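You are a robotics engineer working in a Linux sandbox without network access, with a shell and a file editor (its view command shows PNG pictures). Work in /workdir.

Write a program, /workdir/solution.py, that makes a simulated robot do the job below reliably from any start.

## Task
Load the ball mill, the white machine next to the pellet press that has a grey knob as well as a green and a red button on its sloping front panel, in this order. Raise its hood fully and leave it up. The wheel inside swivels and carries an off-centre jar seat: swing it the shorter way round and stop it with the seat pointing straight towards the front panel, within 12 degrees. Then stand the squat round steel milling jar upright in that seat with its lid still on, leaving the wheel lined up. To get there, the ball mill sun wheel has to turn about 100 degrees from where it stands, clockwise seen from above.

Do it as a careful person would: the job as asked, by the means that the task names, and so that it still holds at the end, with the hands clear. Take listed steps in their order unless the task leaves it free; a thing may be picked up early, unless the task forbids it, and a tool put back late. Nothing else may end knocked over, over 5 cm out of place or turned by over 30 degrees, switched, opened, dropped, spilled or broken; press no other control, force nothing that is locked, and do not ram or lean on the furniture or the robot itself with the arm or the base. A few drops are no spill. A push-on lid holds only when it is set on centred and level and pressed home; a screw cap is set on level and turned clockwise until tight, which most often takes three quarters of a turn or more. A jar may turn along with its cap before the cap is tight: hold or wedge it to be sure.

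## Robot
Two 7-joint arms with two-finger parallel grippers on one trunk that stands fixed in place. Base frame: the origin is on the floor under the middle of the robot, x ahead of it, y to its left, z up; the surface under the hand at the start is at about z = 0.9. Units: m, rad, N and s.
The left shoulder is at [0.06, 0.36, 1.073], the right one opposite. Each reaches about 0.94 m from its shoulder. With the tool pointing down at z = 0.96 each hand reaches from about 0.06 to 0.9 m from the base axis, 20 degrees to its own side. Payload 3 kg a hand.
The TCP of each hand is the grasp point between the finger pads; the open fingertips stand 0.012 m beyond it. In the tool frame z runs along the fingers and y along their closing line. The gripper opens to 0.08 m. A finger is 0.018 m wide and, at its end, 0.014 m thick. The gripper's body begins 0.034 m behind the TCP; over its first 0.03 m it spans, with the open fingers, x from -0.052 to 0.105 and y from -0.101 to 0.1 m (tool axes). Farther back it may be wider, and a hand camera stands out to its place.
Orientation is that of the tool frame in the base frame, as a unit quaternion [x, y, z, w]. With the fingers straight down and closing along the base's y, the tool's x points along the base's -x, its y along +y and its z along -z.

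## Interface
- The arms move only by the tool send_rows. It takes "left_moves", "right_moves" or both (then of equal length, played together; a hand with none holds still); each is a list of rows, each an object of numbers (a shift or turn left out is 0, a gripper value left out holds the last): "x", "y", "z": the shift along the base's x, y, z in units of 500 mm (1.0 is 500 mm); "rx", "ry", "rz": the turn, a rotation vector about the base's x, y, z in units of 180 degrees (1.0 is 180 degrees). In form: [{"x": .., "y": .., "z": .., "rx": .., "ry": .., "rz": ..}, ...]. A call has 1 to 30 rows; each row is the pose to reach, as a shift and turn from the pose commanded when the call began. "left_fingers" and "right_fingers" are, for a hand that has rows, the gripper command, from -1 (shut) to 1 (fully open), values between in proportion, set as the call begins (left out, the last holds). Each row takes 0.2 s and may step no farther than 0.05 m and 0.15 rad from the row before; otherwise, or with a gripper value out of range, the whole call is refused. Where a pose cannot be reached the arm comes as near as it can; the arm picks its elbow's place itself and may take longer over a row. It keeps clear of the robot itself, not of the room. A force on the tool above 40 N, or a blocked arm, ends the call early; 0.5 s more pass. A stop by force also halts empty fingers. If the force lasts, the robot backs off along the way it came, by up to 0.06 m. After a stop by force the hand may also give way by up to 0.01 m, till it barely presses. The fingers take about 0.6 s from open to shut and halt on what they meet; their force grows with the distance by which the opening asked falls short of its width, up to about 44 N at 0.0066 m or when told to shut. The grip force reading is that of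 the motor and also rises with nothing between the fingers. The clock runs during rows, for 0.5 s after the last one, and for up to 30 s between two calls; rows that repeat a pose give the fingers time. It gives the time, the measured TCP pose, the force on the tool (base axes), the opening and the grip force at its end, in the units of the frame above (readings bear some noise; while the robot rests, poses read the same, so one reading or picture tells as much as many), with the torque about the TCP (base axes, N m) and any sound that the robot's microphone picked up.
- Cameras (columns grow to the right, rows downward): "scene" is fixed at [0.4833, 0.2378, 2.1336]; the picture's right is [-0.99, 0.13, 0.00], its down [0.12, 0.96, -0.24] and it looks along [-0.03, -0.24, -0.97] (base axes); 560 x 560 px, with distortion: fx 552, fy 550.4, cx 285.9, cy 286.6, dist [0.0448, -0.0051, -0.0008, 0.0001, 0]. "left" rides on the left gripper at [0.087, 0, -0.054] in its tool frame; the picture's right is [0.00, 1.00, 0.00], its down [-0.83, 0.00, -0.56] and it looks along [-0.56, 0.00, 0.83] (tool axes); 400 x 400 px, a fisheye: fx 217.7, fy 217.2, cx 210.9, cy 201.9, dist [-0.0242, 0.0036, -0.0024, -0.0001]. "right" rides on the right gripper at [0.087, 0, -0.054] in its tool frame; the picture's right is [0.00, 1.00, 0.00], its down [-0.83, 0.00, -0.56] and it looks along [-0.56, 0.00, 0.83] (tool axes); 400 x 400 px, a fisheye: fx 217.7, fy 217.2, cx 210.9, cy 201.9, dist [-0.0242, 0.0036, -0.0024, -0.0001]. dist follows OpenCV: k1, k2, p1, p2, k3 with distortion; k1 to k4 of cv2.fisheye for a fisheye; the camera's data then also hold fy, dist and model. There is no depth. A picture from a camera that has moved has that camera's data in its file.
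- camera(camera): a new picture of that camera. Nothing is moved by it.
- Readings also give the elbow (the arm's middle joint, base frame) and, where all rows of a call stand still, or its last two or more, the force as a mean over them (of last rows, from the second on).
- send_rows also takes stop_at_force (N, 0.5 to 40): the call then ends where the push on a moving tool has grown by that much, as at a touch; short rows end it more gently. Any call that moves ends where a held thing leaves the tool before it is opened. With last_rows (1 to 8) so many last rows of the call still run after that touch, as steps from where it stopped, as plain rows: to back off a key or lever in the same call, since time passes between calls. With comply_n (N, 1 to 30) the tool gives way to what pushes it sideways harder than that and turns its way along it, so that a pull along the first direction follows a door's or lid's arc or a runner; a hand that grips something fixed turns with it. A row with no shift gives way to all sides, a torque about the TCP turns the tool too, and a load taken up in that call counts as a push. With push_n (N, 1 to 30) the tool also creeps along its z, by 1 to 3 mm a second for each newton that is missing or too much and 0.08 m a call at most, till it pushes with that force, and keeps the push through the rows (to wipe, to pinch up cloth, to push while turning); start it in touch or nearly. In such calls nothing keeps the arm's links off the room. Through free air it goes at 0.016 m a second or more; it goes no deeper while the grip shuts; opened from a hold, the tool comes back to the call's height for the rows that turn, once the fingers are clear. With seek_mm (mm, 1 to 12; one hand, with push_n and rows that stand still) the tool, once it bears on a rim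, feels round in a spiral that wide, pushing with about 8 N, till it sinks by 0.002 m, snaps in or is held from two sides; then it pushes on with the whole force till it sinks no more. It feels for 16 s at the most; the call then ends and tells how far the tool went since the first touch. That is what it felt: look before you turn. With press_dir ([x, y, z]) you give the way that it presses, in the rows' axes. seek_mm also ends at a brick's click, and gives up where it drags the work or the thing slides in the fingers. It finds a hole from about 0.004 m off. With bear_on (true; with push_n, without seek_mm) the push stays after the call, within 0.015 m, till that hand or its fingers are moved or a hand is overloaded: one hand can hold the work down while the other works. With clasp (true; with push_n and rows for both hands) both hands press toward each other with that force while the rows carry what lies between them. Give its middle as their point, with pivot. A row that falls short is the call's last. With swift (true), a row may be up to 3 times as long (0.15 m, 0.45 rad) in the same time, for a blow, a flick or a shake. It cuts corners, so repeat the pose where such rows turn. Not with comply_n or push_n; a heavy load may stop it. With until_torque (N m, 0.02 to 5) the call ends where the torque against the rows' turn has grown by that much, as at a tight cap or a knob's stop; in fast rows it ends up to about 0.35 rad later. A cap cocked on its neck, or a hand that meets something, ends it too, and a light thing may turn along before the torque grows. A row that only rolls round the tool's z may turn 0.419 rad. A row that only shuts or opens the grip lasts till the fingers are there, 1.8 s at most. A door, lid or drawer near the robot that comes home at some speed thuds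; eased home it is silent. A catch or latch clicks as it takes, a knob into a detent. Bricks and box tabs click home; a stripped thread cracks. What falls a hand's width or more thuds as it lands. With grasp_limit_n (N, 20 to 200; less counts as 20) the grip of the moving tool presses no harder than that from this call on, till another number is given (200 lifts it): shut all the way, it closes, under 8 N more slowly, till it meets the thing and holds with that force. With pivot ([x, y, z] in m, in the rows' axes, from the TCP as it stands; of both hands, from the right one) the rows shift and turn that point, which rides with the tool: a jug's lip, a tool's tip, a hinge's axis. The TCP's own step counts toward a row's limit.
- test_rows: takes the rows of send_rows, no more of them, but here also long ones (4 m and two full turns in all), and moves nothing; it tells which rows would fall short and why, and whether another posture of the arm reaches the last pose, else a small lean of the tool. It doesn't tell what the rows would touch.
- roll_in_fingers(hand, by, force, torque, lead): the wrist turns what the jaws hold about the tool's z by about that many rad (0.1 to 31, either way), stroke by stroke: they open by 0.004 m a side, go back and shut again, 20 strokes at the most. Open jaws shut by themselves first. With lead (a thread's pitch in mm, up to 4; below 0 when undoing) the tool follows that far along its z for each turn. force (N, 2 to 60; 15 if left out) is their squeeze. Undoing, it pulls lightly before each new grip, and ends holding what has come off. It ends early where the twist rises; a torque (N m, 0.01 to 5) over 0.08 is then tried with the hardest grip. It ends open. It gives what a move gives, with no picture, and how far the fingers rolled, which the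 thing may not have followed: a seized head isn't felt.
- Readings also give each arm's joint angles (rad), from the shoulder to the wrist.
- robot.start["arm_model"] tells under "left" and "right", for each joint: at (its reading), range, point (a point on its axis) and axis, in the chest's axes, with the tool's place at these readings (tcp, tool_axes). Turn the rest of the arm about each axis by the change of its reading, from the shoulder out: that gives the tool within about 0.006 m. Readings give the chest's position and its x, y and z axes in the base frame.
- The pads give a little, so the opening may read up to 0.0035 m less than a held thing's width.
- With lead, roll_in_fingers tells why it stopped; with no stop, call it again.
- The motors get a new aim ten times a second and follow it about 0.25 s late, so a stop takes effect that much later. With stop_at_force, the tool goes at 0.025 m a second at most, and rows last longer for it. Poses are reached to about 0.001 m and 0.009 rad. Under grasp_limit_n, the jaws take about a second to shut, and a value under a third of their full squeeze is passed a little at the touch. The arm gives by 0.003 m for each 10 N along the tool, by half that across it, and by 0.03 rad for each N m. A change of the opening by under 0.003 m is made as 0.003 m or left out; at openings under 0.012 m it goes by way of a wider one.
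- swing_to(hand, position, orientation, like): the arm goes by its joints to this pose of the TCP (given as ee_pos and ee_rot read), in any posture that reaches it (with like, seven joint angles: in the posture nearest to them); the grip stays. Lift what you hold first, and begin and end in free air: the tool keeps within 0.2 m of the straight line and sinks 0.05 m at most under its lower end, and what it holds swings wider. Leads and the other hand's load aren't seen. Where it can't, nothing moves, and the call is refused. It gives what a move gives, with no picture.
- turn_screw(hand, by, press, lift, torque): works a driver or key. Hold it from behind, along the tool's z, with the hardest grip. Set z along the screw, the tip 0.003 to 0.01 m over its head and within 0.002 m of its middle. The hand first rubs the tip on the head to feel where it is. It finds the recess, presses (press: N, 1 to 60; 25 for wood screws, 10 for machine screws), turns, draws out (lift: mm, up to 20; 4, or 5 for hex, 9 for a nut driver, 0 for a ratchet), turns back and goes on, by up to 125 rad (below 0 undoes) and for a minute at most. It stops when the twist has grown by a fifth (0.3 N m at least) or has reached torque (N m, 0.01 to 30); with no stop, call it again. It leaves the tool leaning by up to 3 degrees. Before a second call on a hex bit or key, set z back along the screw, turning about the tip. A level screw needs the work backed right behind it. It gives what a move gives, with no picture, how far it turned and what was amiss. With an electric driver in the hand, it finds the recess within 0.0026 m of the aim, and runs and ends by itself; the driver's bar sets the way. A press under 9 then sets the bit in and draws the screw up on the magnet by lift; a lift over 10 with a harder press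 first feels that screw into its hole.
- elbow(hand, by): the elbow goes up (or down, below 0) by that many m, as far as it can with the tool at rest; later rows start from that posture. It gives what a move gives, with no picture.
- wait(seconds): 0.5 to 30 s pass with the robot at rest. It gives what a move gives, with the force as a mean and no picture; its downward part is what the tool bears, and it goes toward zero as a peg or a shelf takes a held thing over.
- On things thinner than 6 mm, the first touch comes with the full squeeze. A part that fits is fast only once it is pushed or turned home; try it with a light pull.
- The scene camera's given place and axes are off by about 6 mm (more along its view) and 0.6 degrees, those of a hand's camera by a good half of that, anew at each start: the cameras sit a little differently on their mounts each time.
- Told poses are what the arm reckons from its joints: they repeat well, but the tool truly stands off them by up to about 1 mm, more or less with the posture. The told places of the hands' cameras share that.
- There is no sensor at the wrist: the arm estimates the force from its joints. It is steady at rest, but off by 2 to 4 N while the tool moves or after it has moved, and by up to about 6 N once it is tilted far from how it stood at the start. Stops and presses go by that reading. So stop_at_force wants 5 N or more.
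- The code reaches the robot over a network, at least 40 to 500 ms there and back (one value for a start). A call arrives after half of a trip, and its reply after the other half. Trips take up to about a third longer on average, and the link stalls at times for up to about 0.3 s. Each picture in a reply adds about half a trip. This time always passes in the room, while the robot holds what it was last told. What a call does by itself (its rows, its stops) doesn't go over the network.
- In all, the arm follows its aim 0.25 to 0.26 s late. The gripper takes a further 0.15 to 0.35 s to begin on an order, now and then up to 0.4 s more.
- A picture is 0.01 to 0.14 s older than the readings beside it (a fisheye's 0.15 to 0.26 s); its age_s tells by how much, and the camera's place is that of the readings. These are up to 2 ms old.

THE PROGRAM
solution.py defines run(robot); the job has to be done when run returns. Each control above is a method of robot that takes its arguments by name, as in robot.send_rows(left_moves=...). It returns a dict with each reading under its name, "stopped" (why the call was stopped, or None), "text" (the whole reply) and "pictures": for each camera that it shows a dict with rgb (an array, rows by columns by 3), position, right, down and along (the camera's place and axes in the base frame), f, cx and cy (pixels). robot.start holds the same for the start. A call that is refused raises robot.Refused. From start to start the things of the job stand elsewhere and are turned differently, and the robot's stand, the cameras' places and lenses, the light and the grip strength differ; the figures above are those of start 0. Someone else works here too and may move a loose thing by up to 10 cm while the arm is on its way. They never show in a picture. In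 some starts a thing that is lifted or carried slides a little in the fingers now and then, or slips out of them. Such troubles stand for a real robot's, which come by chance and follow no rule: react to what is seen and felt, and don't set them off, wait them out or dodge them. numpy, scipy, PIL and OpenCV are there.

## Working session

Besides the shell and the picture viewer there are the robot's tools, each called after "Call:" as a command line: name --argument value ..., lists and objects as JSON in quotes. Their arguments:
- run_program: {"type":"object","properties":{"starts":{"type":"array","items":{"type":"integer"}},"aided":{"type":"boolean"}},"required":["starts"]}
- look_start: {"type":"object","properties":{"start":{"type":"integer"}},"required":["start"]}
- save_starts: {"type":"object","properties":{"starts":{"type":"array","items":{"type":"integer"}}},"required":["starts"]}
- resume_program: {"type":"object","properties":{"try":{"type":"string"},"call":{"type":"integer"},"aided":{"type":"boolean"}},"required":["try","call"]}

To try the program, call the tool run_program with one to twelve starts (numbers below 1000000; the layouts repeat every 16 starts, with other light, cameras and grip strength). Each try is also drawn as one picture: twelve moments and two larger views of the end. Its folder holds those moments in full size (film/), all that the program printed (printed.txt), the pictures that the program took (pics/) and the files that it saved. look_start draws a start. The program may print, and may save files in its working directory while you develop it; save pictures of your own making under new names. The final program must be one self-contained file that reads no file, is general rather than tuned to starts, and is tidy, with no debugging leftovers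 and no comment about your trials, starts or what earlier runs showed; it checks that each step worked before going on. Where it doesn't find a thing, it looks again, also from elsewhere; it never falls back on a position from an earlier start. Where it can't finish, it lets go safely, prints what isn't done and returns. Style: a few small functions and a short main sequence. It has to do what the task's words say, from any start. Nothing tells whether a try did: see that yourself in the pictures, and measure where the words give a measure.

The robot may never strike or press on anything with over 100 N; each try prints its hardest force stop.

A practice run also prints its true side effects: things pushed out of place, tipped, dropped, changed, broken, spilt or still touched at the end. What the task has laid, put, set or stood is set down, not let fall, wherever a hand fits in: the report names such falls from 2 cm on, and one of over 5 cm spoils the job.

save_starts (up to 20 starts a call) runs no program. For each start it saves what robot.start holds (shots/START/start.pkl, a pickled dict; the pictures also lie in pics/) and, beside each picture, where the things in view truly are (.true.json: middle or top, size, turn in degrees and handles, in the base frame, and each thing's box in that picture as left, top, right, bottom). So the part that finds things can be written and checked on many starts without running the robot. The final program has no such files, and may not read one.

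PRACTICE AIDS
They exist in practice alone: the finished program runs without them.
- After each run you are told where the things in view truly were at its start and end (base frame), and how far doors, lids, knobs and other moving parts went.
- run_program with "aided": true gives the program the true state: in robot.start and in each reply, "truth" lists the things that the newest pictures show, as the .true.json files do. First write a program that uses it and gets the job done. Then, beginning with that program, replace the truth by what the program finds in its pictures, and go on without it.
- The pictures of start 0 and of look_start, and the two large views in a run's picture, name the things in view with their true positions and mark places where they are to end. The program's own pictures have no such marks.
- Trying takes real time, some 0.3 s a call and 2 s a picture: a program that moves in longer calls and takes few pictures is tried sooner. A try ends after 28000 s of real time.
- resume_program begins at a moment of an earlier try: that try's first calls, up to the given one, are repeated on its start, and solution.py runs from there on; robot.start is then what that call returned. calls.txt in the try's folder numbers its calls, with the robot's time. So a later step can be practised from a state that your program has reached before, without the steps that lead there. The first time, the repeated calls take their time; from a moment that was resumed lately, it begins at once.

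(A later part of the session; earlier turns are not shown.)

Call:
run_program --starts '[1000,1001,1002,1003,1004,1005,1006,1007]'

```text
start 1000: the program ran to its end; ended at 182 s after 90 calls; force stops 0; side effects: none; picture: runs/038_start1000/film.png
truly, at the start (base frame, m): ball mill hood middle [0.664, 0.18, 1.164], turned to -0.0 degrees (shut 0.0, open 100.0); ball mill sun wheel middle [0.66, 0.182, 1.086], turned to 100.0 degrees (shut 0.0, open 360.0); milling jar middle [0.36, -0.273, 0.926], turned -90.0 degrees; ball mill jar seat top [0.672, 0.111, 1.09], turned 10.0 degrees; pellet press pump lever middle [0.611, 0.589, 1.185], turned to -0.0 degrees (shut 0.0, open 38.0); ball mill power switch middle [0.41, 0.33, 1.026], turned to -0.0 degrees (shut 0.0, open 36.0); sealed slurry tube cap middle [0.43, -0.438, 1.012], turned -90.0 degrees; bench centrifuge power switch middle [0.504, -0.57, 1.046], turned to -0.0 degrees (shut 0.0, open 36.0); ball mill speed knob middle [0.413, 0.24, 1.02], turned to 0.0 degrees (shut 0.0, open 180.0); sealed slurry tube cap middle [0.43, -0.488, 1.012], turned -90.0 degrees; sealed slurry tube cap middle [0.43, -0.538, 1.012], turned -90.0 degrees; roller mixer front roller middle [0.732, -0.302, 0.97], turned to 0.0 degrees (shut 0.0, open 360.0); powder jar middle [0.83, -0.318, 1.585], turned -78.0 degrees; sealed slurry tube middle [0.43, -0.438, 0.955], turned -90.0 degrees; powder jar middle [0.827, -0.247, 1.585], turned -103.0 degrees; roller mixer rear roller middle [0.768, -0.302, 0.97], turned to 0.0 degrees (shut 0.0, open 360.0)
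truly, at the end (base frame, m): ball mill hood middle [0.962, 0.18, 1.296], turned to 100.0 degrees (shut 0.0, open 100.0); ball mill sun wheel middle [0.662, 0.18, 1.086], turned to -1.1 degrees (shut 0.0, open 360.0); milling jar middle [0.591, 0.181, 1.117], turned -42.0 degrees; ball mill jar seat top [0.59, 0.181, 1.09], turned -91.0 degrees; pellet press pump lever middle [0.611, 0.589, 1.185], turned to -0.0 degrees (shut 0.0, open 38.0); bench centrifuge power switch middle [0.504, -0.57, 1.046], turned to -0.0 degrees (shut 0.0, open 36.0); sealed slurry tube cap middle [0.43, -0.538, 1.012], turned -90.0 degrees; sealed slurry tube cap middle [0.43, -0.488, 1.012], turned -90.0 degrees; sealed slurry tube cap middle [0.43, -0.438, 1.012], turned -90.0 degrees
truly, parts that move: ball mill hood turns from 0 (shut) to 100 (open) degrees: -0 at the start, -0 to 100 on the way, 100 at the end; ball mill sun wheel turns from 0 (shut) to 360 (open) degrees: 100 at the start, -1.6 to 100 on the way, -1.1 at the end; pellet press pump lever turns from 0 (shut) to 38 (open) degrees: -0 at the start, -0 to -0 on the way, -0 at the end; ball mill power switch turns from 0 (shut) to 36 (open) degrees: -0 at the start, -0 to -0 on the way, -0 at the end; bench centrifuge power switch turns from 0 (shut) to 36 (open) degrees: -0 at the start, -0 to -0 on the way, -0 at the end; ball mill speed knob turns from 0 (shut) to 180 (open) degrees: 0 at the start, 0 to 0 on the way, 0 at the end; roller mixer front roller turns from 0 (shut) to 360 (open) degrees: 0 at the start, 0 to 0 on the way, 0 at the end; roller mixer rear roller turns from 0 (shut) to 360 (open) degrees: 0 at the start, 0 to 0 on the way, 0 at the end
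Done: the hood is up and the jar stands in the seat at the front.

start 1001: the program ran to its end; ended at 189 s after 91 calls; force stops 0; side effects: none; picture: runs/038_start1001/film.png
truly, at the start (base frame, m): ball mill hood middle [0.664, 0.08, 1.164], turned to -0.0 degrees (shut 0.0, open 100.0); ball mill sun wheel middle [0.66, 0.082, 1.086], turned to 100.0 degrees (shut 0.0, open 360.0); milling jar middle [0.36, -0.23, 0.926], turned -90.0 degrees; ball mill jar seat top [0.672, 0.011, 1.09], turned 10.0 degrees; pellet press pump lever middle [0.611, 0.489, 1.185], turned to -0.0 degrees (shut 0.0, open 38.0); sealed slurry tube cap middle [0.43, -0.395, 1.012], turned -90.0 degrees; pellet press guard door middle [0.544, 0.653, 1.143], turned to 0.0 degrees (shut 0.0, open 110.0); sealed slurry tube cap middle [0.43, -0.445, 1.012], turned -90.0 degrees; ball mill power switch middle [0.41, 0.23, 1.026], turned to -0.0 degrees (shut 0.0, open 36.0); sealed slurry tube cap middle [0.43, -0.495, 1.012], turned -90.0 degrees; roller mixer motor switch middle [0.649, -0.265, 0.967], turned to -0.0 degrees (shut 0.0, open 36.0); roller mixer front roller middle [0.732, -0.402, 0.97], turned to 0.0 degrees (shut 0.0, open 360.0); sealed slurry tube middle [0.43, -0.395, 0.955], turned -90.0 degrees; sealed slurry tube middle [0.43, -0.445, 0.955], turned -90.0 degrees; roller mixer rear roller middle [0.768, -0.402, 0.97], turned to 0.0 degrees (shut 0.0, open 360.0); ball mill speed knob middle [0.413, 0.14, 1.02], turned to 0.0 degrees (shut 0.0, open 180.0)
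truly, at the end (base frame, m): ball mill hood middle [0.962, 0.08, 1.296], turned to 100.0 degrees (shut 0.0, open 100.0); ball mill sun wheel middle [0.662, 0.08, 1.086], turned to 3.7 degrees (shut 0.0, open 360.0); milling jar middle [0.591, 0.075, 1.117], turned -63.0 degrees; ball mill jar seat top [0.59, 0.075, 1.09], turned -86.0 degrees; pellet press guard door middle [0.544, 0.653, 1.143], turned to 0.0 degrees (shut 0.0, open 110.0); pellet press pump lever middle [0.611, 0.489, 1.185], turned to -0.0 degrees (shut 0.0, open 38.0); sealed slurry tube cap middle [0.43, -0.495, 1.012], turned -90.0 degrees; sealed slurry tube cap middle [0.43, -0.445, 1.012], turned -90.0 degrees; bench centrifuge power switch middle [0.504, -0.67, 1.046], turned to -0.0 degrees (shut 0.0, open 36.0)
truly, parts that move: ball mill hood turns from 0 (shut) to 100 (open) degrees: -0 at the start, -0 to 100 on the way, 100 at the end; ball mill sun wheel turns from 0 (shut) to 360 (open) degrees: 100 at the start, 3.7 to 100 on the way, 3.7 at the end; pellet press pump lever turns from 0 (shut) to 38 (open) degrees: -0 at the start, -0 to -0 on the way, -0 at the end; pellet press guard door turns from 0 (shut) to 110 (open) degrees: 0 at the start, 0 to 0 on the way, 0 at the end; ball mill power switch turns from 0 (shut) to 36 (open) degrees: -0 at the start, -0 to -0 on the way, -0 at the end; roller mixer motor switch turns from 0 (shut) to 36 (open) degrees: -0 at the start, -0 to -0 on the way, -0 at the end; roller mixer front roller turns from 0 (shut) to 360 (open) degrees: 0 at the start, 0 to 0 on the way, 0 at the end; roller mixer rear roller turns from 0 (shut) to 360 (open) degrees: 0 at the start, 0 to 0 on the way, 0 at the end
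Done: the hood is up and the jar stands in the seat at the front.

start 1002: the program ran to its end; ended at 195 s after 90 calls; force stops 0; side effects: none; picture: runs/038_start1002/film.png
truly, at the start (base frame, m): ball mill hood middle [0.614, 0.13, 1.164], turned to -0.0 degrees (shut 0.0, open 100.0); ball mill sun wheel middle [0.61, 0.132, 1.086], turned to 100.0 degrees (shut 0.0, open 360.0); milling jar middle [0.31, -0.282, 0.926], turned -90.0 degrees; ball mill jar seat top [0.622, 0.061, 1.09], turned 10.0 degrees; pellet press pump lever middle [0.561, 0.539, 1.185], turned to -0.0 degrees (shut 0.0, open 38.0); roller mixer front roller middle [0.682, -0.352, 0.97], turned to 0.0 degrees (shut 0.0, open 360.0); ball mill power switch middle [0.36, 0.28, 1.026], turned to -0.0 degrees (shut 0.0, open 36.0); sealed slurry tube cap middle [0.38, -0.447, 1.012], turned -90.0 degrees; roller mixer rear roller middle [0.718, -0.352, 0.97], turned to 0.0 degrees (shut 0.0, open 360.0); roller mixer motor switch middle [0.599, -0.215, 0.967], turned to -0.0 degrees (shut 0.0, open 36.0); sealed slurry tube cap middle [0.38, -0.497, 1.012], turned -90.0 degrees; bench centrifuge power switch middle [0.454, -0.62, 1.046], turned to -0.0 degrees (shut 0.0, open 36.0); roller mixer middle [0.699, -0.32, 0.955], turned -90.0 degrees; pellet press guard door middle [0.494, 0.703, 1.143], turned to 0.0 degrees (shut 0.0, open 110.0); ball mill speed knob middle [0.363, 0.19, 1.02], turned to 0.0 degrees (shut 0.0, open 180.0); sealed slurry tube cap middle [0.38, -0.547, 1.012], turned -90.0 degrees
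truly, at the end (base frame, m): ball mill hood middle [0.912, 0.13, 1.296], turned to 100.0 degrees (shut 0.0, open 100.0); ball mill sun wheel middle [0.612, 0.13, 1.086], turned to 1.1 degrees (shut 0.0, open 360.0); milling jar middle [0.54, 0.126, 1.116], turned -47.0 degrees; ball mill jar seat top [0.54, 0.129, 1.09], turned -89.0 degrees; pellet press pump lever middle [0.561, 0.539, 1.185], turned to -0.0 degrees (shut 0.0, open 38.0); bench centrifuge power switch middle [0.454, -0.62, 1.046], turned to -0.0 degrees (shut 0.0, open 36.0); sealed slurry tube cap middle [0.38, -0.547, 1.012], turned -90.0 degrees; sealed slurry tube cap middle [0.38, -0.497, 1.012], turned -90.0 degrees; sealed slurry tube cap middle [0.38, -0.447, 1.012], turned -90.0 degrees
truly, parts that move: ball mill hood turns from 0 (shut) to 100 (open) degrees: -0 at the start, -0 to 100 on the way, 100 at the end; ball mill sun wheel turns from 0 (shut) to 360 (open) degrees: 100 at the start, 1.1 to 100 on the way, 1.1 at the end; pellet press pump lever turns from 0 (shut) to 38 (open) degrees: -0 at the start, -0 to -0 on the way, -0 at the end; roller mixer front roller turns from 0 (shut) to 360 (open) degrees: 0 at the start, 0 to 0 on the way, 0 at the end; ball mill power switch turns from 0 (shut) to 36 (open) degrees: -0 at the start, -0 to -0 on the way, -0 at the end; roller mixer rear roller turns from 0 (shut) to 360 (open) degrees: 0 at the start, 0 to 0 on the way, 0 at the end; roller mixer motor switch turns from 0 (shut) to 36 (open) degrees: -0 at the start, -0 to -0 on the way, -0 at the end; bench centrifuge power switch turns from 0 (shut) to 36 (open) degrees: -0 at the start, -0 to -0 on the way, -0 at the end
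Done: the hood is up and the jar stands in the seat at the front.

start 1003: the program ran to its end; ended at 265 s after 142 calls; force stops 0; side effects: none; picture: runs/038_start1003/film.png
truly, at the start (base frame, m): ball mill hood middle [0.664, 0.18, 1.164], turned to -0.0 degrees (shut 0.0, open 100.0); ball mill sun wheel middle [0.66, 0.182, 1.086], turned to 100.0 degrees (shut 0.0, open 360.0); milling jar middle [0.434, -0.08, 0.926], turned -90.0 degrees; ball mill jar seat top [0.672, 0.111, 1.09], turned 10.0 degrees; pellet press pump lever middle [0.611, 0.589, 1.185], turned to -0.0 degrees (shut 0.0, open 38.0); sealed slurry tube cap middle [0.504, -0.345, 1.012], turned -90.0 degrees; sealed slurry tube cap middle [0.504, -0.295, 1.012], turned -90.0 degrees; sealed slurry tube cap middle [0.504, -0.245, 1.012], turned -90.0 degrees; ball mill power switch middle [0.41, 0.33, 1.026], turned to -0.0 degrees (shut 0.0, open 36.0); bench centrifuge power switch middle [0.504, -0.57, 1.046], turned to -0.0 degrees (shut 0.0, open 36.0); ball mill speed knob middle [0.413, 0.24, 1.02], turned to 0.0 degrees (shut 0.0, open 180.0); sealed slurry tube middle [0.504, -0.345, 0.955], turned -90.0 degrees; sealed slurry tube middle [0.504, -0.295, 0.955], turned -90.0 degrees; sealed slurry tube middle [0.504, -0.245, 0.955], turned -90.0 degrees; roller mixer front roller middle [0.732, -0.302, 0.97], turned to 0.0 degrees (shut 0.0, open 360.0); tube rack middle [0.504, -0.32, 0.925], turned -90.0 degrees
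truly, at the end (base frame, m): ball mill hood middle [0.962, 0.18, 1.296], turned to 100.0 degrees (shut 0.0, open 100.0); ball mill sun wheel middle [0.662, 0.18, 1.086], turned to 0.9 degrees (shut 0.0, open 360.0); milling jar middle [0.59, 0.181, 1.116], turned -71.0 degrees; ball mill jar seat top [0.59, 0.179, 1.09], turned -89.0 degrees; pellet press pump lever middle [0.611, 0.589, 1.185], turned to -0.0 degrees (shut 0.0, open 38.0); pellet press guard door middle [0.544, 0.753, 1.143], turned to 0.0 degrees (shut 0.0, open 110.0); bench centrifuge power switch middle [0.504, -0.57, 1.046], turned to -0.0 degrees (shut 0.0, open 36.0)
truly, parts that move: ball mill hood turns from 0 (shut) to 100 (open) degrees: -0 at the start, -0 to 100 on the way, 100 at the end; ball mill sun wheel turns from 0 (shut) to 360 (open) degrees: 100 at the start, 0.9 to 100 on the way, 0.9 at the end; pellet press pump lever turns from 0 (shut) to 38 (open) degrees: -0 at the start, -0 to -0 on the way, -0 at the end; ball mill power switch turns from 0 (shut) to 36 (open) degrees: -0 at the start, -0 to -0 on the way, -0 at the end; bench centrifuge power switch turns from 0 (shut) to 36 (open) degrees: -0 at the start, -0 to -0 on the way, -0 at the end; ball mill speed knob turns from 0 (shut) to 180 (open) degrees: 0 at the start, 0 to 0 on the way, 0 at the end; roller mixer front roller turns from 0 (shut) to 360 (open) degrees: 0 at the start, 0 to 0 on the way, 0 at the end; roller mixer rear roller turns from 0 (shut) to 360 (open) degrees: 0 at the start, 0 to 0 on the way, 0 at the end
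Done: the hood is up and the jar stands in the seat at the front.

start 1004: the program ran to its end; ended at 208 s after 100 calls; force stops 0; side effects: none; picture: runs/038_start1004/film.png
truly, at the start (base frame, m): ball mill hood middle [0.664, 0.08, 1.164], turned to -0.0 degrees (shut 0.0, open 100.0); ball mill sun wheel middle [0.66, 0.082, 1.086], turned to 100.0 degrees (shut 0.0, open 360.0); milling jar middle [0.401, -0.18, 0.926], turned -90.0 degrees; ball mill jar seat top [0.672, 0.011, 1.09], turned 10.0 degrees; pellet press pump lever middle [0.611, 0.489, 1.185], turned to -0.0 degrees (shut 0.0, open 38.0); sealed slurry tube cap middle [0.471, -0.345, 1.012], turned -90.0 degrees; sealed slurry tube cap middle [0.471, -0.395, 1.012], turned -90.0 degrees; sealed slurry tube cap middle [0.471, -0.445, 1.012], turned -90.0 degrees; pellet press guard door middle [0.544, 0.653, 1.143], turned to 0.0 degrees (shut 0.0, open 110.0); ball mill power switch middle [0.41, 0.23, 1.026], turned to -0.0 degrees (shut 0.0, open 36.0); roller mixer motor switch middle [0.649, -0.265, 0.967], turned to -0.0 degrees (shut 0.0, open 36.0); sealed slurry tube middle [0.471, -0.345, 0.955], turned -90.0 degrees; sealed slurry tube middle [0.471, -0.395, 0.955], turned -90.0 degrees; roller mixer front roller middle [0.732, -0.402, 0.97], turned to 0.0 degrees (shut 0.0, open 360.0); sealed slurry tube middle [0.471, -0.445, 0.955], turned -90.0 degrees; roller mixer rear roller middle [0.768, -0.402, 0.97], turned to 0.0 degrees (shut 0.0, open 360.0)
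truly, at the end (base frame, m): ball mill hood middle [0.962, 0.08, 1.296], turned to 100.0 degrees (shut 0.0, open 100.0); ball mill sun wheel middle [0.662, 0.08, 1.086], turned to 1.2 degrees (shut 0.0, open 360.0); milling jar middle [0.589, 0.08, 1.117], turned -102.0 degrees; ball mill jar seat top [0.59, 0.079, 1.09], turned -89.0 degrees; pellet press guard door middle [0.544, 0.653, 1.143], turned to 0.0 degrees (shut 0.0, open 110.0); pellet press pump lever middle [0.611, 0.489, 1.185], turned to -0.0 degrees (shut 0.0, open 38.0); bench centrifuge power switch middle [0.504, -0.67, 1.046], turned to -0.0 degrees (shut 0.0, open 36.0)
truly, parts that move: ball mill hood turns from 0 (shut) to 100 (open) degrees: -0 at the start, -0 to 100 on the way, 100 at the end; ball mill sun wheel turns from 0 (shut) to 360 (open) degrees: 100 at the start, 1.2 to 100 on the way, 1.2 at the end; pellet press pump lever turns from 0 (shut) to 38 (open) degrees: -0 at the start, -0 to -0 on the way, -0 at the end; pellet press guard door turns from 0 (shut) to 110 (open) degrees: 0 at the start, 0 to 0 on the way, 0 at the end; ball mill power switch turns from 0 (shut) to 36 (open) degrees: -0 at the start, -0 to -0 on the way, -0 at the end; roller mixer motor switch turns from 0 (shut) to 36 (open) degrees: -0 at the start, -0 to -0 on the way, -0 at the end; roller mixer front roller turns from 0 (shut) to 360 (open) degrees: 0 at the start, 0 to 0 on the way, 0 at the end; roller mixer rear roller turns from 0 (shut) to 360 (open) degrees: 0 at the start, 0 to 0 on the way, 0 at the end
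Done: the hood is up and the jar stands in the seat at the front.

start 1005: the program ran to its end; ended at 313 s after 171 calls; force stops 0; side effects: none; picture: runs/038_start1005/film.png
truly, at the start (base frame, m): ball mill hood middle [0.614, 0.13, 1.164], turned to -0.0 degrees (shut 0.0, open 100.0); ball mill sun wheel middle [0.61, 0.132, 1.086], turned to 100.0 degrees (shut 0.0, open 360.0); milling jar middle [0.348, -0.13, 0.926], turned -90.0 degrees; ball mill jar seat top [0.622, 0.061, 1.09], turned 10.0 degrees; pellet press pump lever middle [0.561, 0.539, 1.185], turned to -0.0 degrees (shut 0.0, open 38.0); sealed slurry tube cap middle [0.418, -0.345, 1.012], turned -90.0 degrees; sealed slurry tube cap middle [0.418, -0.395, 1.012], turned -90.0 degrees; sealed slurry tube cap middle [0.418, -0.295, 1.012], turned -90.0 degrees; roller mixer front roller middle [0.682, -0.352, 0.97], turned to 0.0 degrees (shut 0.0, open 360.0); ball mill power switch middle [0.36, 0.28, 1.026], turned to -0.0 degrees (shut 0.0, open 36.0); roller mixer rear roller middle [0.718, -0.352, 0.97], turned to 0.0 degrees (shut 0.0, open 360.0); roller mixer motor switch middle [0.599, -0.215, 0.967], turned to -0.0 degrees (shut 0.0, open 36.0); sealed slurry tube middle [0.418, -0.345, 0.955], turned -90.0 degrees; sealed slurry tube middle [0.418, -0.395, 0.955], turned -90.0 degrees; bench centrifuge power switch middle [0.454, -0.62, 1.046], turned to -0.0 degrees (shut 0.0, open 36.0); roller mixer middle [0.699, -0.32, 0.955], turned -90.0 degrees
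truly, at the end (base frame, m): ball mill hood middle [0.912, 0.13, 1.296], turned to 100.0 degrees (shut 0.0, open 100.0); ball mill sun wheel middle [0.612, 0.13, 1.086], turned to 0.3 degrees (shut 0.0, open 360.0); milling jar middle [0.538, 0.128, 1.117], turned -109.0 degrees; ball mill jar seat top [0.54, 0.13, 1.09], turned -90.0 degrees; pellet press pump lever middle [0.561, 0.539, 1.185], turned to -0.0 degrees (shut 0.0, open 38.0); pellet press guard door middle [0.494, 0.703, 1.143], turned to 0.0 degrees (shut 0.0, open 110.0); bench centrifuge power switch middle [0.454, -0.62, 1.046], turned to -0.0 degrees (shut 0.0, open 36.0); sealed slurry tube cap middle [0.418, -0.395, 1.012], turned -90.0 degrees
truly, parts that move: ball mill hood turns from 0 (shut) to 100 (open) degrees: -0 at the start, -0 to 100 on the way, 100 at the end; ball mill sun wheel turns from 0 (shut) to 360 (open) degrees: 100 at the start, 0.3 to 100 on the way, 0.3 at the end; pellet press pump lever turns from 0 (shut) to 38 (open) degrees: -0 at the start, -0 to -0 on the way, -0 at the end; roller mixer front roller turns from 0 (shut) to 360 (open) degrees: 0 at the start, 0 to 0 on the way, 0 at the end; ball mill power switch turns from 0 (shut) to 36 (open) degrees: -0 at the start, -0 to -0 on the way, -0 at the end; roller mixer rear roller turns from 0 (shut) to 360 (open) degrees: 0 at the start, 0 to 0 on the way, 0 at the end; roller mixer motor switch turns from 0 (shut) to 36 (open) degrees: -0 at the start, -0 to -0 on the way, -0 at the end; bench centrifuge power switch turns from 0 (shut) to 36 (open) degrees: -0 at the start, -0 to -0 on the way, -0 at the end
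Done: the hood is up and the jar stands in the seat at the front.

start 1006: the program ran to its end; ended at 205 s after 91 calls; force stops 0; side effects: none; picture: runs/038_start1006/film.png
truly, at the start (base frame, m): ball mill hood middle [0.664, 0.03, 1.164], turned to -0.0 degrees (shut 0.0, open 100.0); ball mill sun wheel middle [0.66, 0.032, 1.086], turned to 100.0 degrees (shut 0.0, open 360.0); milling jar middle [0.36, -0.323, 0.926], turned -90.0 degrees; ball mill jar seat top [0.672, -0.039, 1.09], turned 10.0 degrees; pellet press pump lever middle [0.611, 0.439, 1.185], turned to -0.0 degrees (shut 0.0, open 38.0); pellet press guard door middle [0.544, 0.603, 1.143], turned to 0.0 degrees (shut 0.0, open 110.0); roller mixer motor switch middle [0.649, -0.315, 0.967], turned to -0.0 degrees (shut 0.0, open 36.0); sealed slurry tube cap middle [0.43, -0.488, 1.012], turned -90.0 degrees; pellet press ram middle [0.65, 0.61, 1.05], slid to -0.0 (shut 0.0, open 0.025); ball mill power switch middle [0.41, 0.18, 1.026], turned to -0.0 degrees (shut 0.0, open 36.0); sealed slurry tube cap middle [0.43, -0.538, 1.012], turned -90.0 degrees; roller mixer front roller middle [0.732, -0.452, 0.97], turned to 0.0 degrees (shut 0.0, open 360.0); pellet press release valve middle [0.52, 0.54, 0.97], turned to -0.0 degrees (shut 0.0, open 180.0); powder jar middle [0.847, -0.322, 1.595], turned -76.0 degrees; sealed slurry tube cap middle [0.43, -0.588, 1.012], turned -90.0 degrees; roller mixer rear roller middle [0.768, -0.452, 0.97], turned to 0.0 degrees (shut 0.0, open 360.0)
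truly, at the end (base frame, m): ball mill hood middle [0.962, 0.03, 1.296], turned to 100.0 degrees (shut 0.0, open 100.0); ball mill sun wheel middle [0.662, 0.03, 1.086], turned to 1.3 degrees (shut 0.0, open 360.0); milling jar middle [0.592, 0.03, 1.116], turned -55.0 degrees; ball mill jar seat top [0.59, 0.028, 1.09], turned -89.0 degrees; pellet press guard door middle [0.544, 0.603, 1.143], turned to 0.0 degrees (shut 0.0, open 110.0); pellet press pump lever middle [0.611, 0.439, 1.185], turned to -0.0 degrees (shut 0.0, open 38.0); sealed slurry tube cap middle [0.43, -0.538, 1.012], turned -90.0 degrees; sealed slurry tube cap middle [0.43, -0.588, 1.012], turned -90.0 degrees; sealed slurry tube cap middle [0.43, -0.488, 1.012], turned -90.0 degrees
truly, parts that move: ball mill hood turns from 0 (shut) to 100 (open) degrees: -0 at the start, -0 to 100 on the way, 100 at the end; ball mill sun wheel turns from 0 (shut) to 360 (open) degrees: 100 at the start, 1.3 to 100 on the way, 1.3 at the end; pellet press pump lever turns from 0 (shut) to 38 (open) degrees: -0 at the start, -0 to -0 on the way, -0 at the end; pellet press guard door turns from 0 (shut) to 110 (open) degrees: 0 at the start, 0 to 0 on the way, 0 at the end; roller mixer motor switch turns from 0 (shut) to 36 (open) degrees: -0 at the start, -0 to -0 on the way, -0 at the end; pellet press ram slides from 0 (shut) to 25 (open) mm: -0 at the start, -0 to -0 on the way, -0 at the end; ball mill power switch turns from 0 (shut) to 36 (open) degrees: -0 at the start, -0 to -0 on the way, -0 at the end; roller mixer front roller turns from 0 (shut) to 360 (open) degrees: 0 at the start, 0 to 0 on the way, 0 at the end
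Done: the hood is up and the jar stands in the seat at the front.

start 1007: the program ran to its end; ended at 196 s after 91 calls; force stops 0; side effects: none; picture: runs/038_start1007/film.png
truly, at the start (base frame, m): ball mill hood middle [0.664, 0.08, 1.164], turned to -0.0 degrees (shut 0.0, open 100.0); ball mill sun wheel middle [0.66, 0.082, 1.086], turned to 100.0 degrees (shut 0.0, open 360.0); milling jar middle [0.36, -0.222, 0.926], turned -90.0 degrees; ball mill jar seat top [0.672, 0.011, 1.09], turned 10.0 degrees; pellet press pump lever middle [0.611, 0.489, 1.185], turned to -0.0 degrees (shut 0.0, open 38.0); sealed slurry tube cap middle [0.43, -0.387, 1.012], turned -90.0 degrees; sealed slurry tube cap middle [0.43, -0.437, 1.012], turned -90.0 degrees; pellet press guard door middle [0.544, 0.653, 1.143], turned to 0.0 degrees (shut 0.0, open 110.0); ball mill power switch middle [0.41, 0.23, 1.026], turned to -0.0 degrees (shut 0.0, open 36.0); sealed slurry tube cap middle [0.43, -0.487, 1.012], turned -90.0 degrees; roller mixer motor switch middle [0.649, -0.265, 0.967], turned to -0.0 degrees (shut 0.0, open 36.0); roller mixer front roller middle [0.732, -0.402, 0.97], turned to 0.0 degrees (shut 0.0, open 360.0); sealed slurry tube middle [0.43, -0.387, 0.955], turned -90.0 degrees; sealed slurry tube middle [0.43, -0.437, 0.955], turned -90.0 degrees; roller mixer rear roller middle [0.768, -0.402, 0.97], turned to 0.0 degrees (shut 0.0, open 360.0); ball mill speed knob middle [0.413, 0.14, 1.02], turned to 0.0 degrees (shut 0.0, open 180.0)
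truly, at the end (base frame, m): ball mill hood middle [0.962, 0.08, 1.296], turned to 100.0 degrees (shut 0.0, open 100.0); ball mill sun wheel middle [0.662, 0.08, 1.086], turned to -0.9 degrees (shut 0.0, open 360.0); milling jar middle [0.591, 0.081, 1.117], turned -55.0 degrees; ball mill jar seat top [0.59, 0.081, 1.09], turned -91.0 degrees; pellet press guard door middle [0.544, 0.653, 1.143], turned to 0.0 degrees (shut 0.0, open 110.0); pellet press pump lever middle [0.611, 0.489, 1.185], turned to -0.0 degrees (shut 0.0, open 38.0); sealed slurry tube cap middle [0.43, -0.487, 1.012], turned -90.0 degrees; sealed slurry tube cap middle [0.43, -0.437, 1.012], turned -90.0 degrees; bench centrifuge power switch middle [0.504, -0.67, 1.046], turned to -0.0 degrees (shut 0.0, open 36.0)
truly, parts that move: ball mill hood turns from 0 (shut) to 100 (open) degrees: -0 at the start, -0 to 100 on the way, 100 at the end; ball mill sun wheel turns from 0 (shut) to 360 (open) degrees: 100 at the start, -0.9 to 100 on the way, -0.9 at the end; pellet press pump lever turns from 0 (shut) to 38 (open) degrees: -0 at the start, -0 to -0 on the way, -0 at the end; pellet press guard door turns from 0 (shut) to 110 (open) degrees: 0 at the start, 0 to 0 on the way, 0 at the end; ball mill power switch turns from 0 (shut) to 36 (open) degrees: -0 at the start, -0 to -0 on the way, -0 at the end; roller mixer motor switch turns from 0 (shut) to 36 (open) degrees: -0 at the start, -0 to -0 on the way, -0 at the end; roller mixer front roller turns from 0 (shut) to 360 (open) degrees: 0 at the start, 0 to 0 on the way, 0 at the end; roller mixer rear roller turns from 0 (shut) to 360 (open) degrees: 0 at the start, 0 to 0 on the way, 0 at the end
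Done: the hood is up and the jar stands in the seat at the front.
```

```bash
cd /workdir && md5sum solution.py && ls runs | tail -12 && cat runs/038_start1005/printed.txt && ls runs/038_start1005 runs/038_start1005/film && wc -l runs/038_start1005/calls.txt
```

```text
d56f331922eede237eec5bb0e1c16a4a  solution.py
036_start3
037_start56
037_start62
037_start67
038_start1000
038_start1001
038_start1002
038_start1003
038_start1004
038_start1005
038_start1006
038_start1007
Done: the hood is up and the jar stands in the seat at the front.
runs/038_start1005:
calls.txt
film
film.png
pics
printed.txt
solution.py

runs/038_start1005/film:
00_0s.png
01_12s.png
02_37s.png
03_60s.png
04_86s.png
05_105s.png
06_131s.png
07_155s.png
08_196s.png
09_234s.png
10_276s.png
11_313s.png
171 runs/038_start1005/calls.txt
```

View /workdir/runs/038_start1005/film.png

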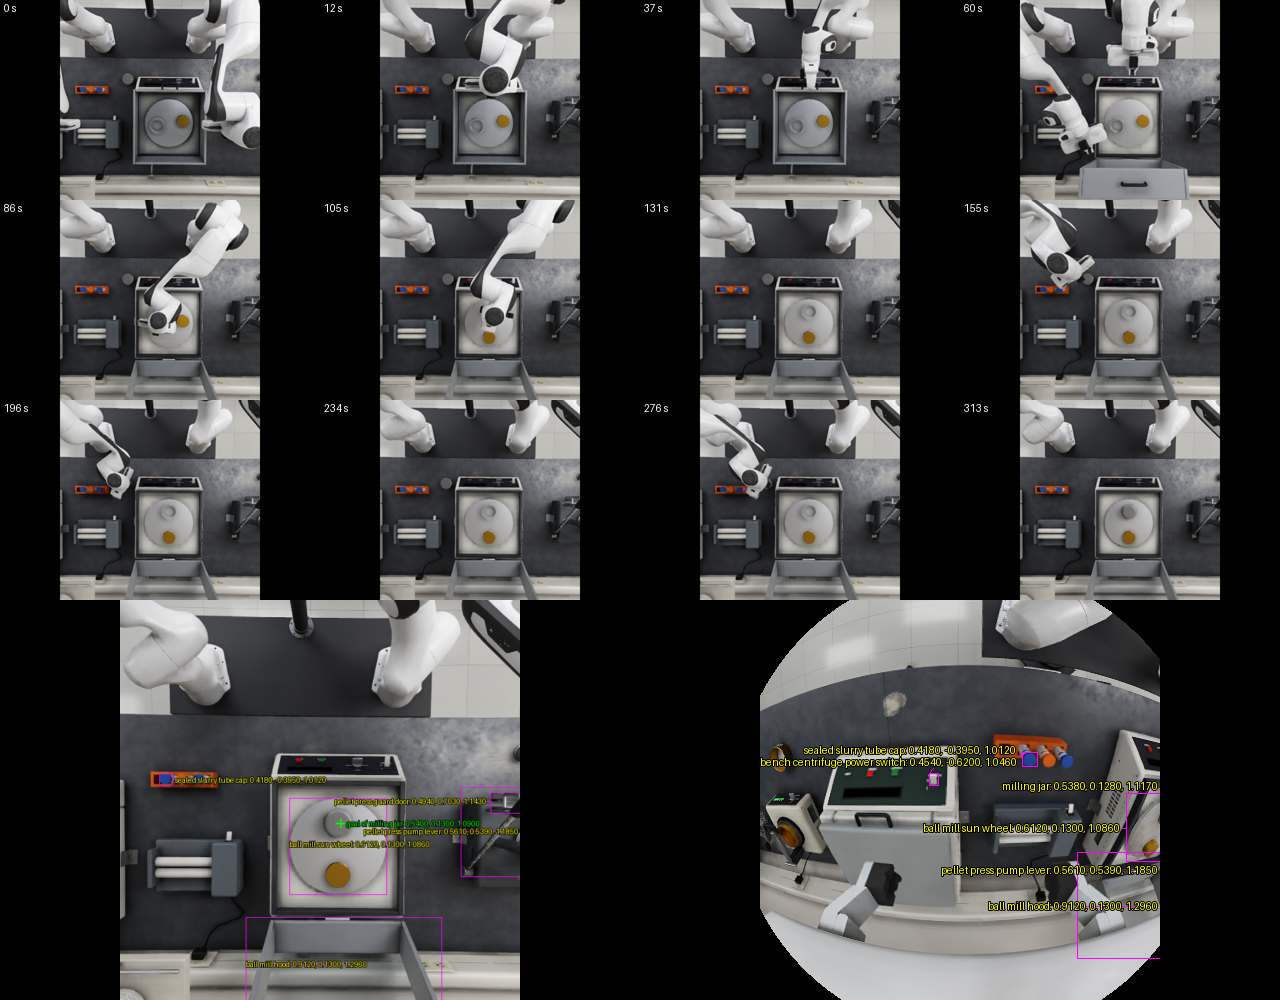

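```bash
cd /workdir && sed -n 70,171p runs/038_start1005/calls.txt | cut -c1-200; ls runs/038_start1005/pics | grep png | tr '\n' ' '; cat dev/mont.py
```

```text
70 146.9 s wait
71 147.1 s camera
72 150.0 s send_rows
73 151.2 s wait
74 151.3 s camera
75 154.8 s send_rows
76 156.0 s wait
77 156.1 s camera
78 156.5 s test_rows
79 157.7 s send_rows
80 158.7 s elbow
81 160.1 s send_rows
82 161.3 s wait
83 161.4 s camera
84 162.6 s send_rows
85 166.7 s send_rows
86 168.7 s send_rows
87 170.6 s send_rows
88 172.8 s send_rows
89 174.1 s send_rows
90 175.2 s wait
91 175.4 s camera
92 175.8 s test_rows
93 177.2 s send_rows
94 178.4 s elbow
95 179.7 s send_rows
96 180.8 s wait
97 181.0 s camera
98 182.2 s send_rows
99 184.5 s send_rows
100 186.3 s send_rows
101 188.2 s send_rows
102 189.3 s wait
103 189.5 s camera
104 190.7 s send_rows
105 193.6 s send_rows
106 195.4 s send_rows
107 196.3 s send_rows
108 197.1 s send_rows
109 201.8 s send_rows
110 202.6 s send_rows
111 204.3 s send_rows
112 206.3 s send_rows
113 208.2 s send_rows
114 211.0 s send_rows
115 212.5 s send_rows
116 215.9 s send_rows
117 217.1 s wait
118 217.2 s camera
119 222.3 s send_rows
120 223.5 s wait
121 223.6 s camera
122 226.5 s send_rows
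123 227.7 s wait
124 227.8 s camera
125 231.2 s send_rows
126 234.4 s send_rows
127 234.6 s camera
128 240.1 s send_rows
129 241.3 s wait
130 241.4 s camera
131 243.6 s send_rows
132 248.2 s send_rows
133 248.4 s test_rows
134 248.6 s test_rows
135 250.0 s send_rows
136 254.5 s send_rows
137 255.6 s wait
138 255.8 s camera
139 260.9 s send_rows
140 262.1 s wait
141 262.2 s camera
142 265.1 s send_rows
143 266.3 s wait
144 266.4 s camera
145 270.0 s send_rows
146 271.2 s wait
147 271.3 s camera
148 271.7 s test_rows
149 273.4 s send_rows
150 274.5 s elbow
151 276.0 s send_rows
152 277.1 s wait
153 277.3 s camera
154 278.5 s send_rows
155 282.5 s send_rows
156 284.4 s send_rows
157 286.2 s send_rows
158 288.5 s send_rows
159 292.4 s send_rows
160 293.5 s wait
161 293.6 s camera
162 294.6 s send_rows
163 300.3 s send_rows
164 301.8 s send_rows
165 303.4 s send_rows
166 305.1 s send_rows
167 305.9 s send_rows
168 307.1 s wait
169 307.2 s camera
170 309.4 s send_rows
171 313.1 s send_rows
000_left.png 000_right.png 000_scene.png 006_scene.png 012_left.png 016_left.png 020_left.png 024_left.png 036_left.png 050_left.png 062_left.png 066_left.png 069_left.png 074_scene.png 077_left.png 088_right.png 092_right.png 095_right.png 099_right.png 105_right.png 114_right.png 121_right.png 128_right.png 145_left.png 149_left.png 152_left.png 156_scene.png 159_left.png 168_right.png 172_right.png 175_right.png 178_right.png 185_right.png 194_right.png 202_right.png import sys
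from PIL import Image, ImageDraw
def mont(out,files,cols=3,size=500):
    rows=(len(files)+cols-1)//cols
    im=Image.new('RGB',(cols*size,rows*size))
    for i,f in enumerate(files):
        a=Image.open(f).convert('RGB').resize((size,size),Image.LANCZOS); ImageDraw.Draw(a).text((3,3),f[-32:],fill=(255,255,0))
        im.paste(a,((i%cols)*size,(i//cols)*size))
    im.save(out)
if __name__=='__main__': mont(sys.argv[1],sys.argv[4:],int(sys.argv[2]),int(sys.argv[3]))
```

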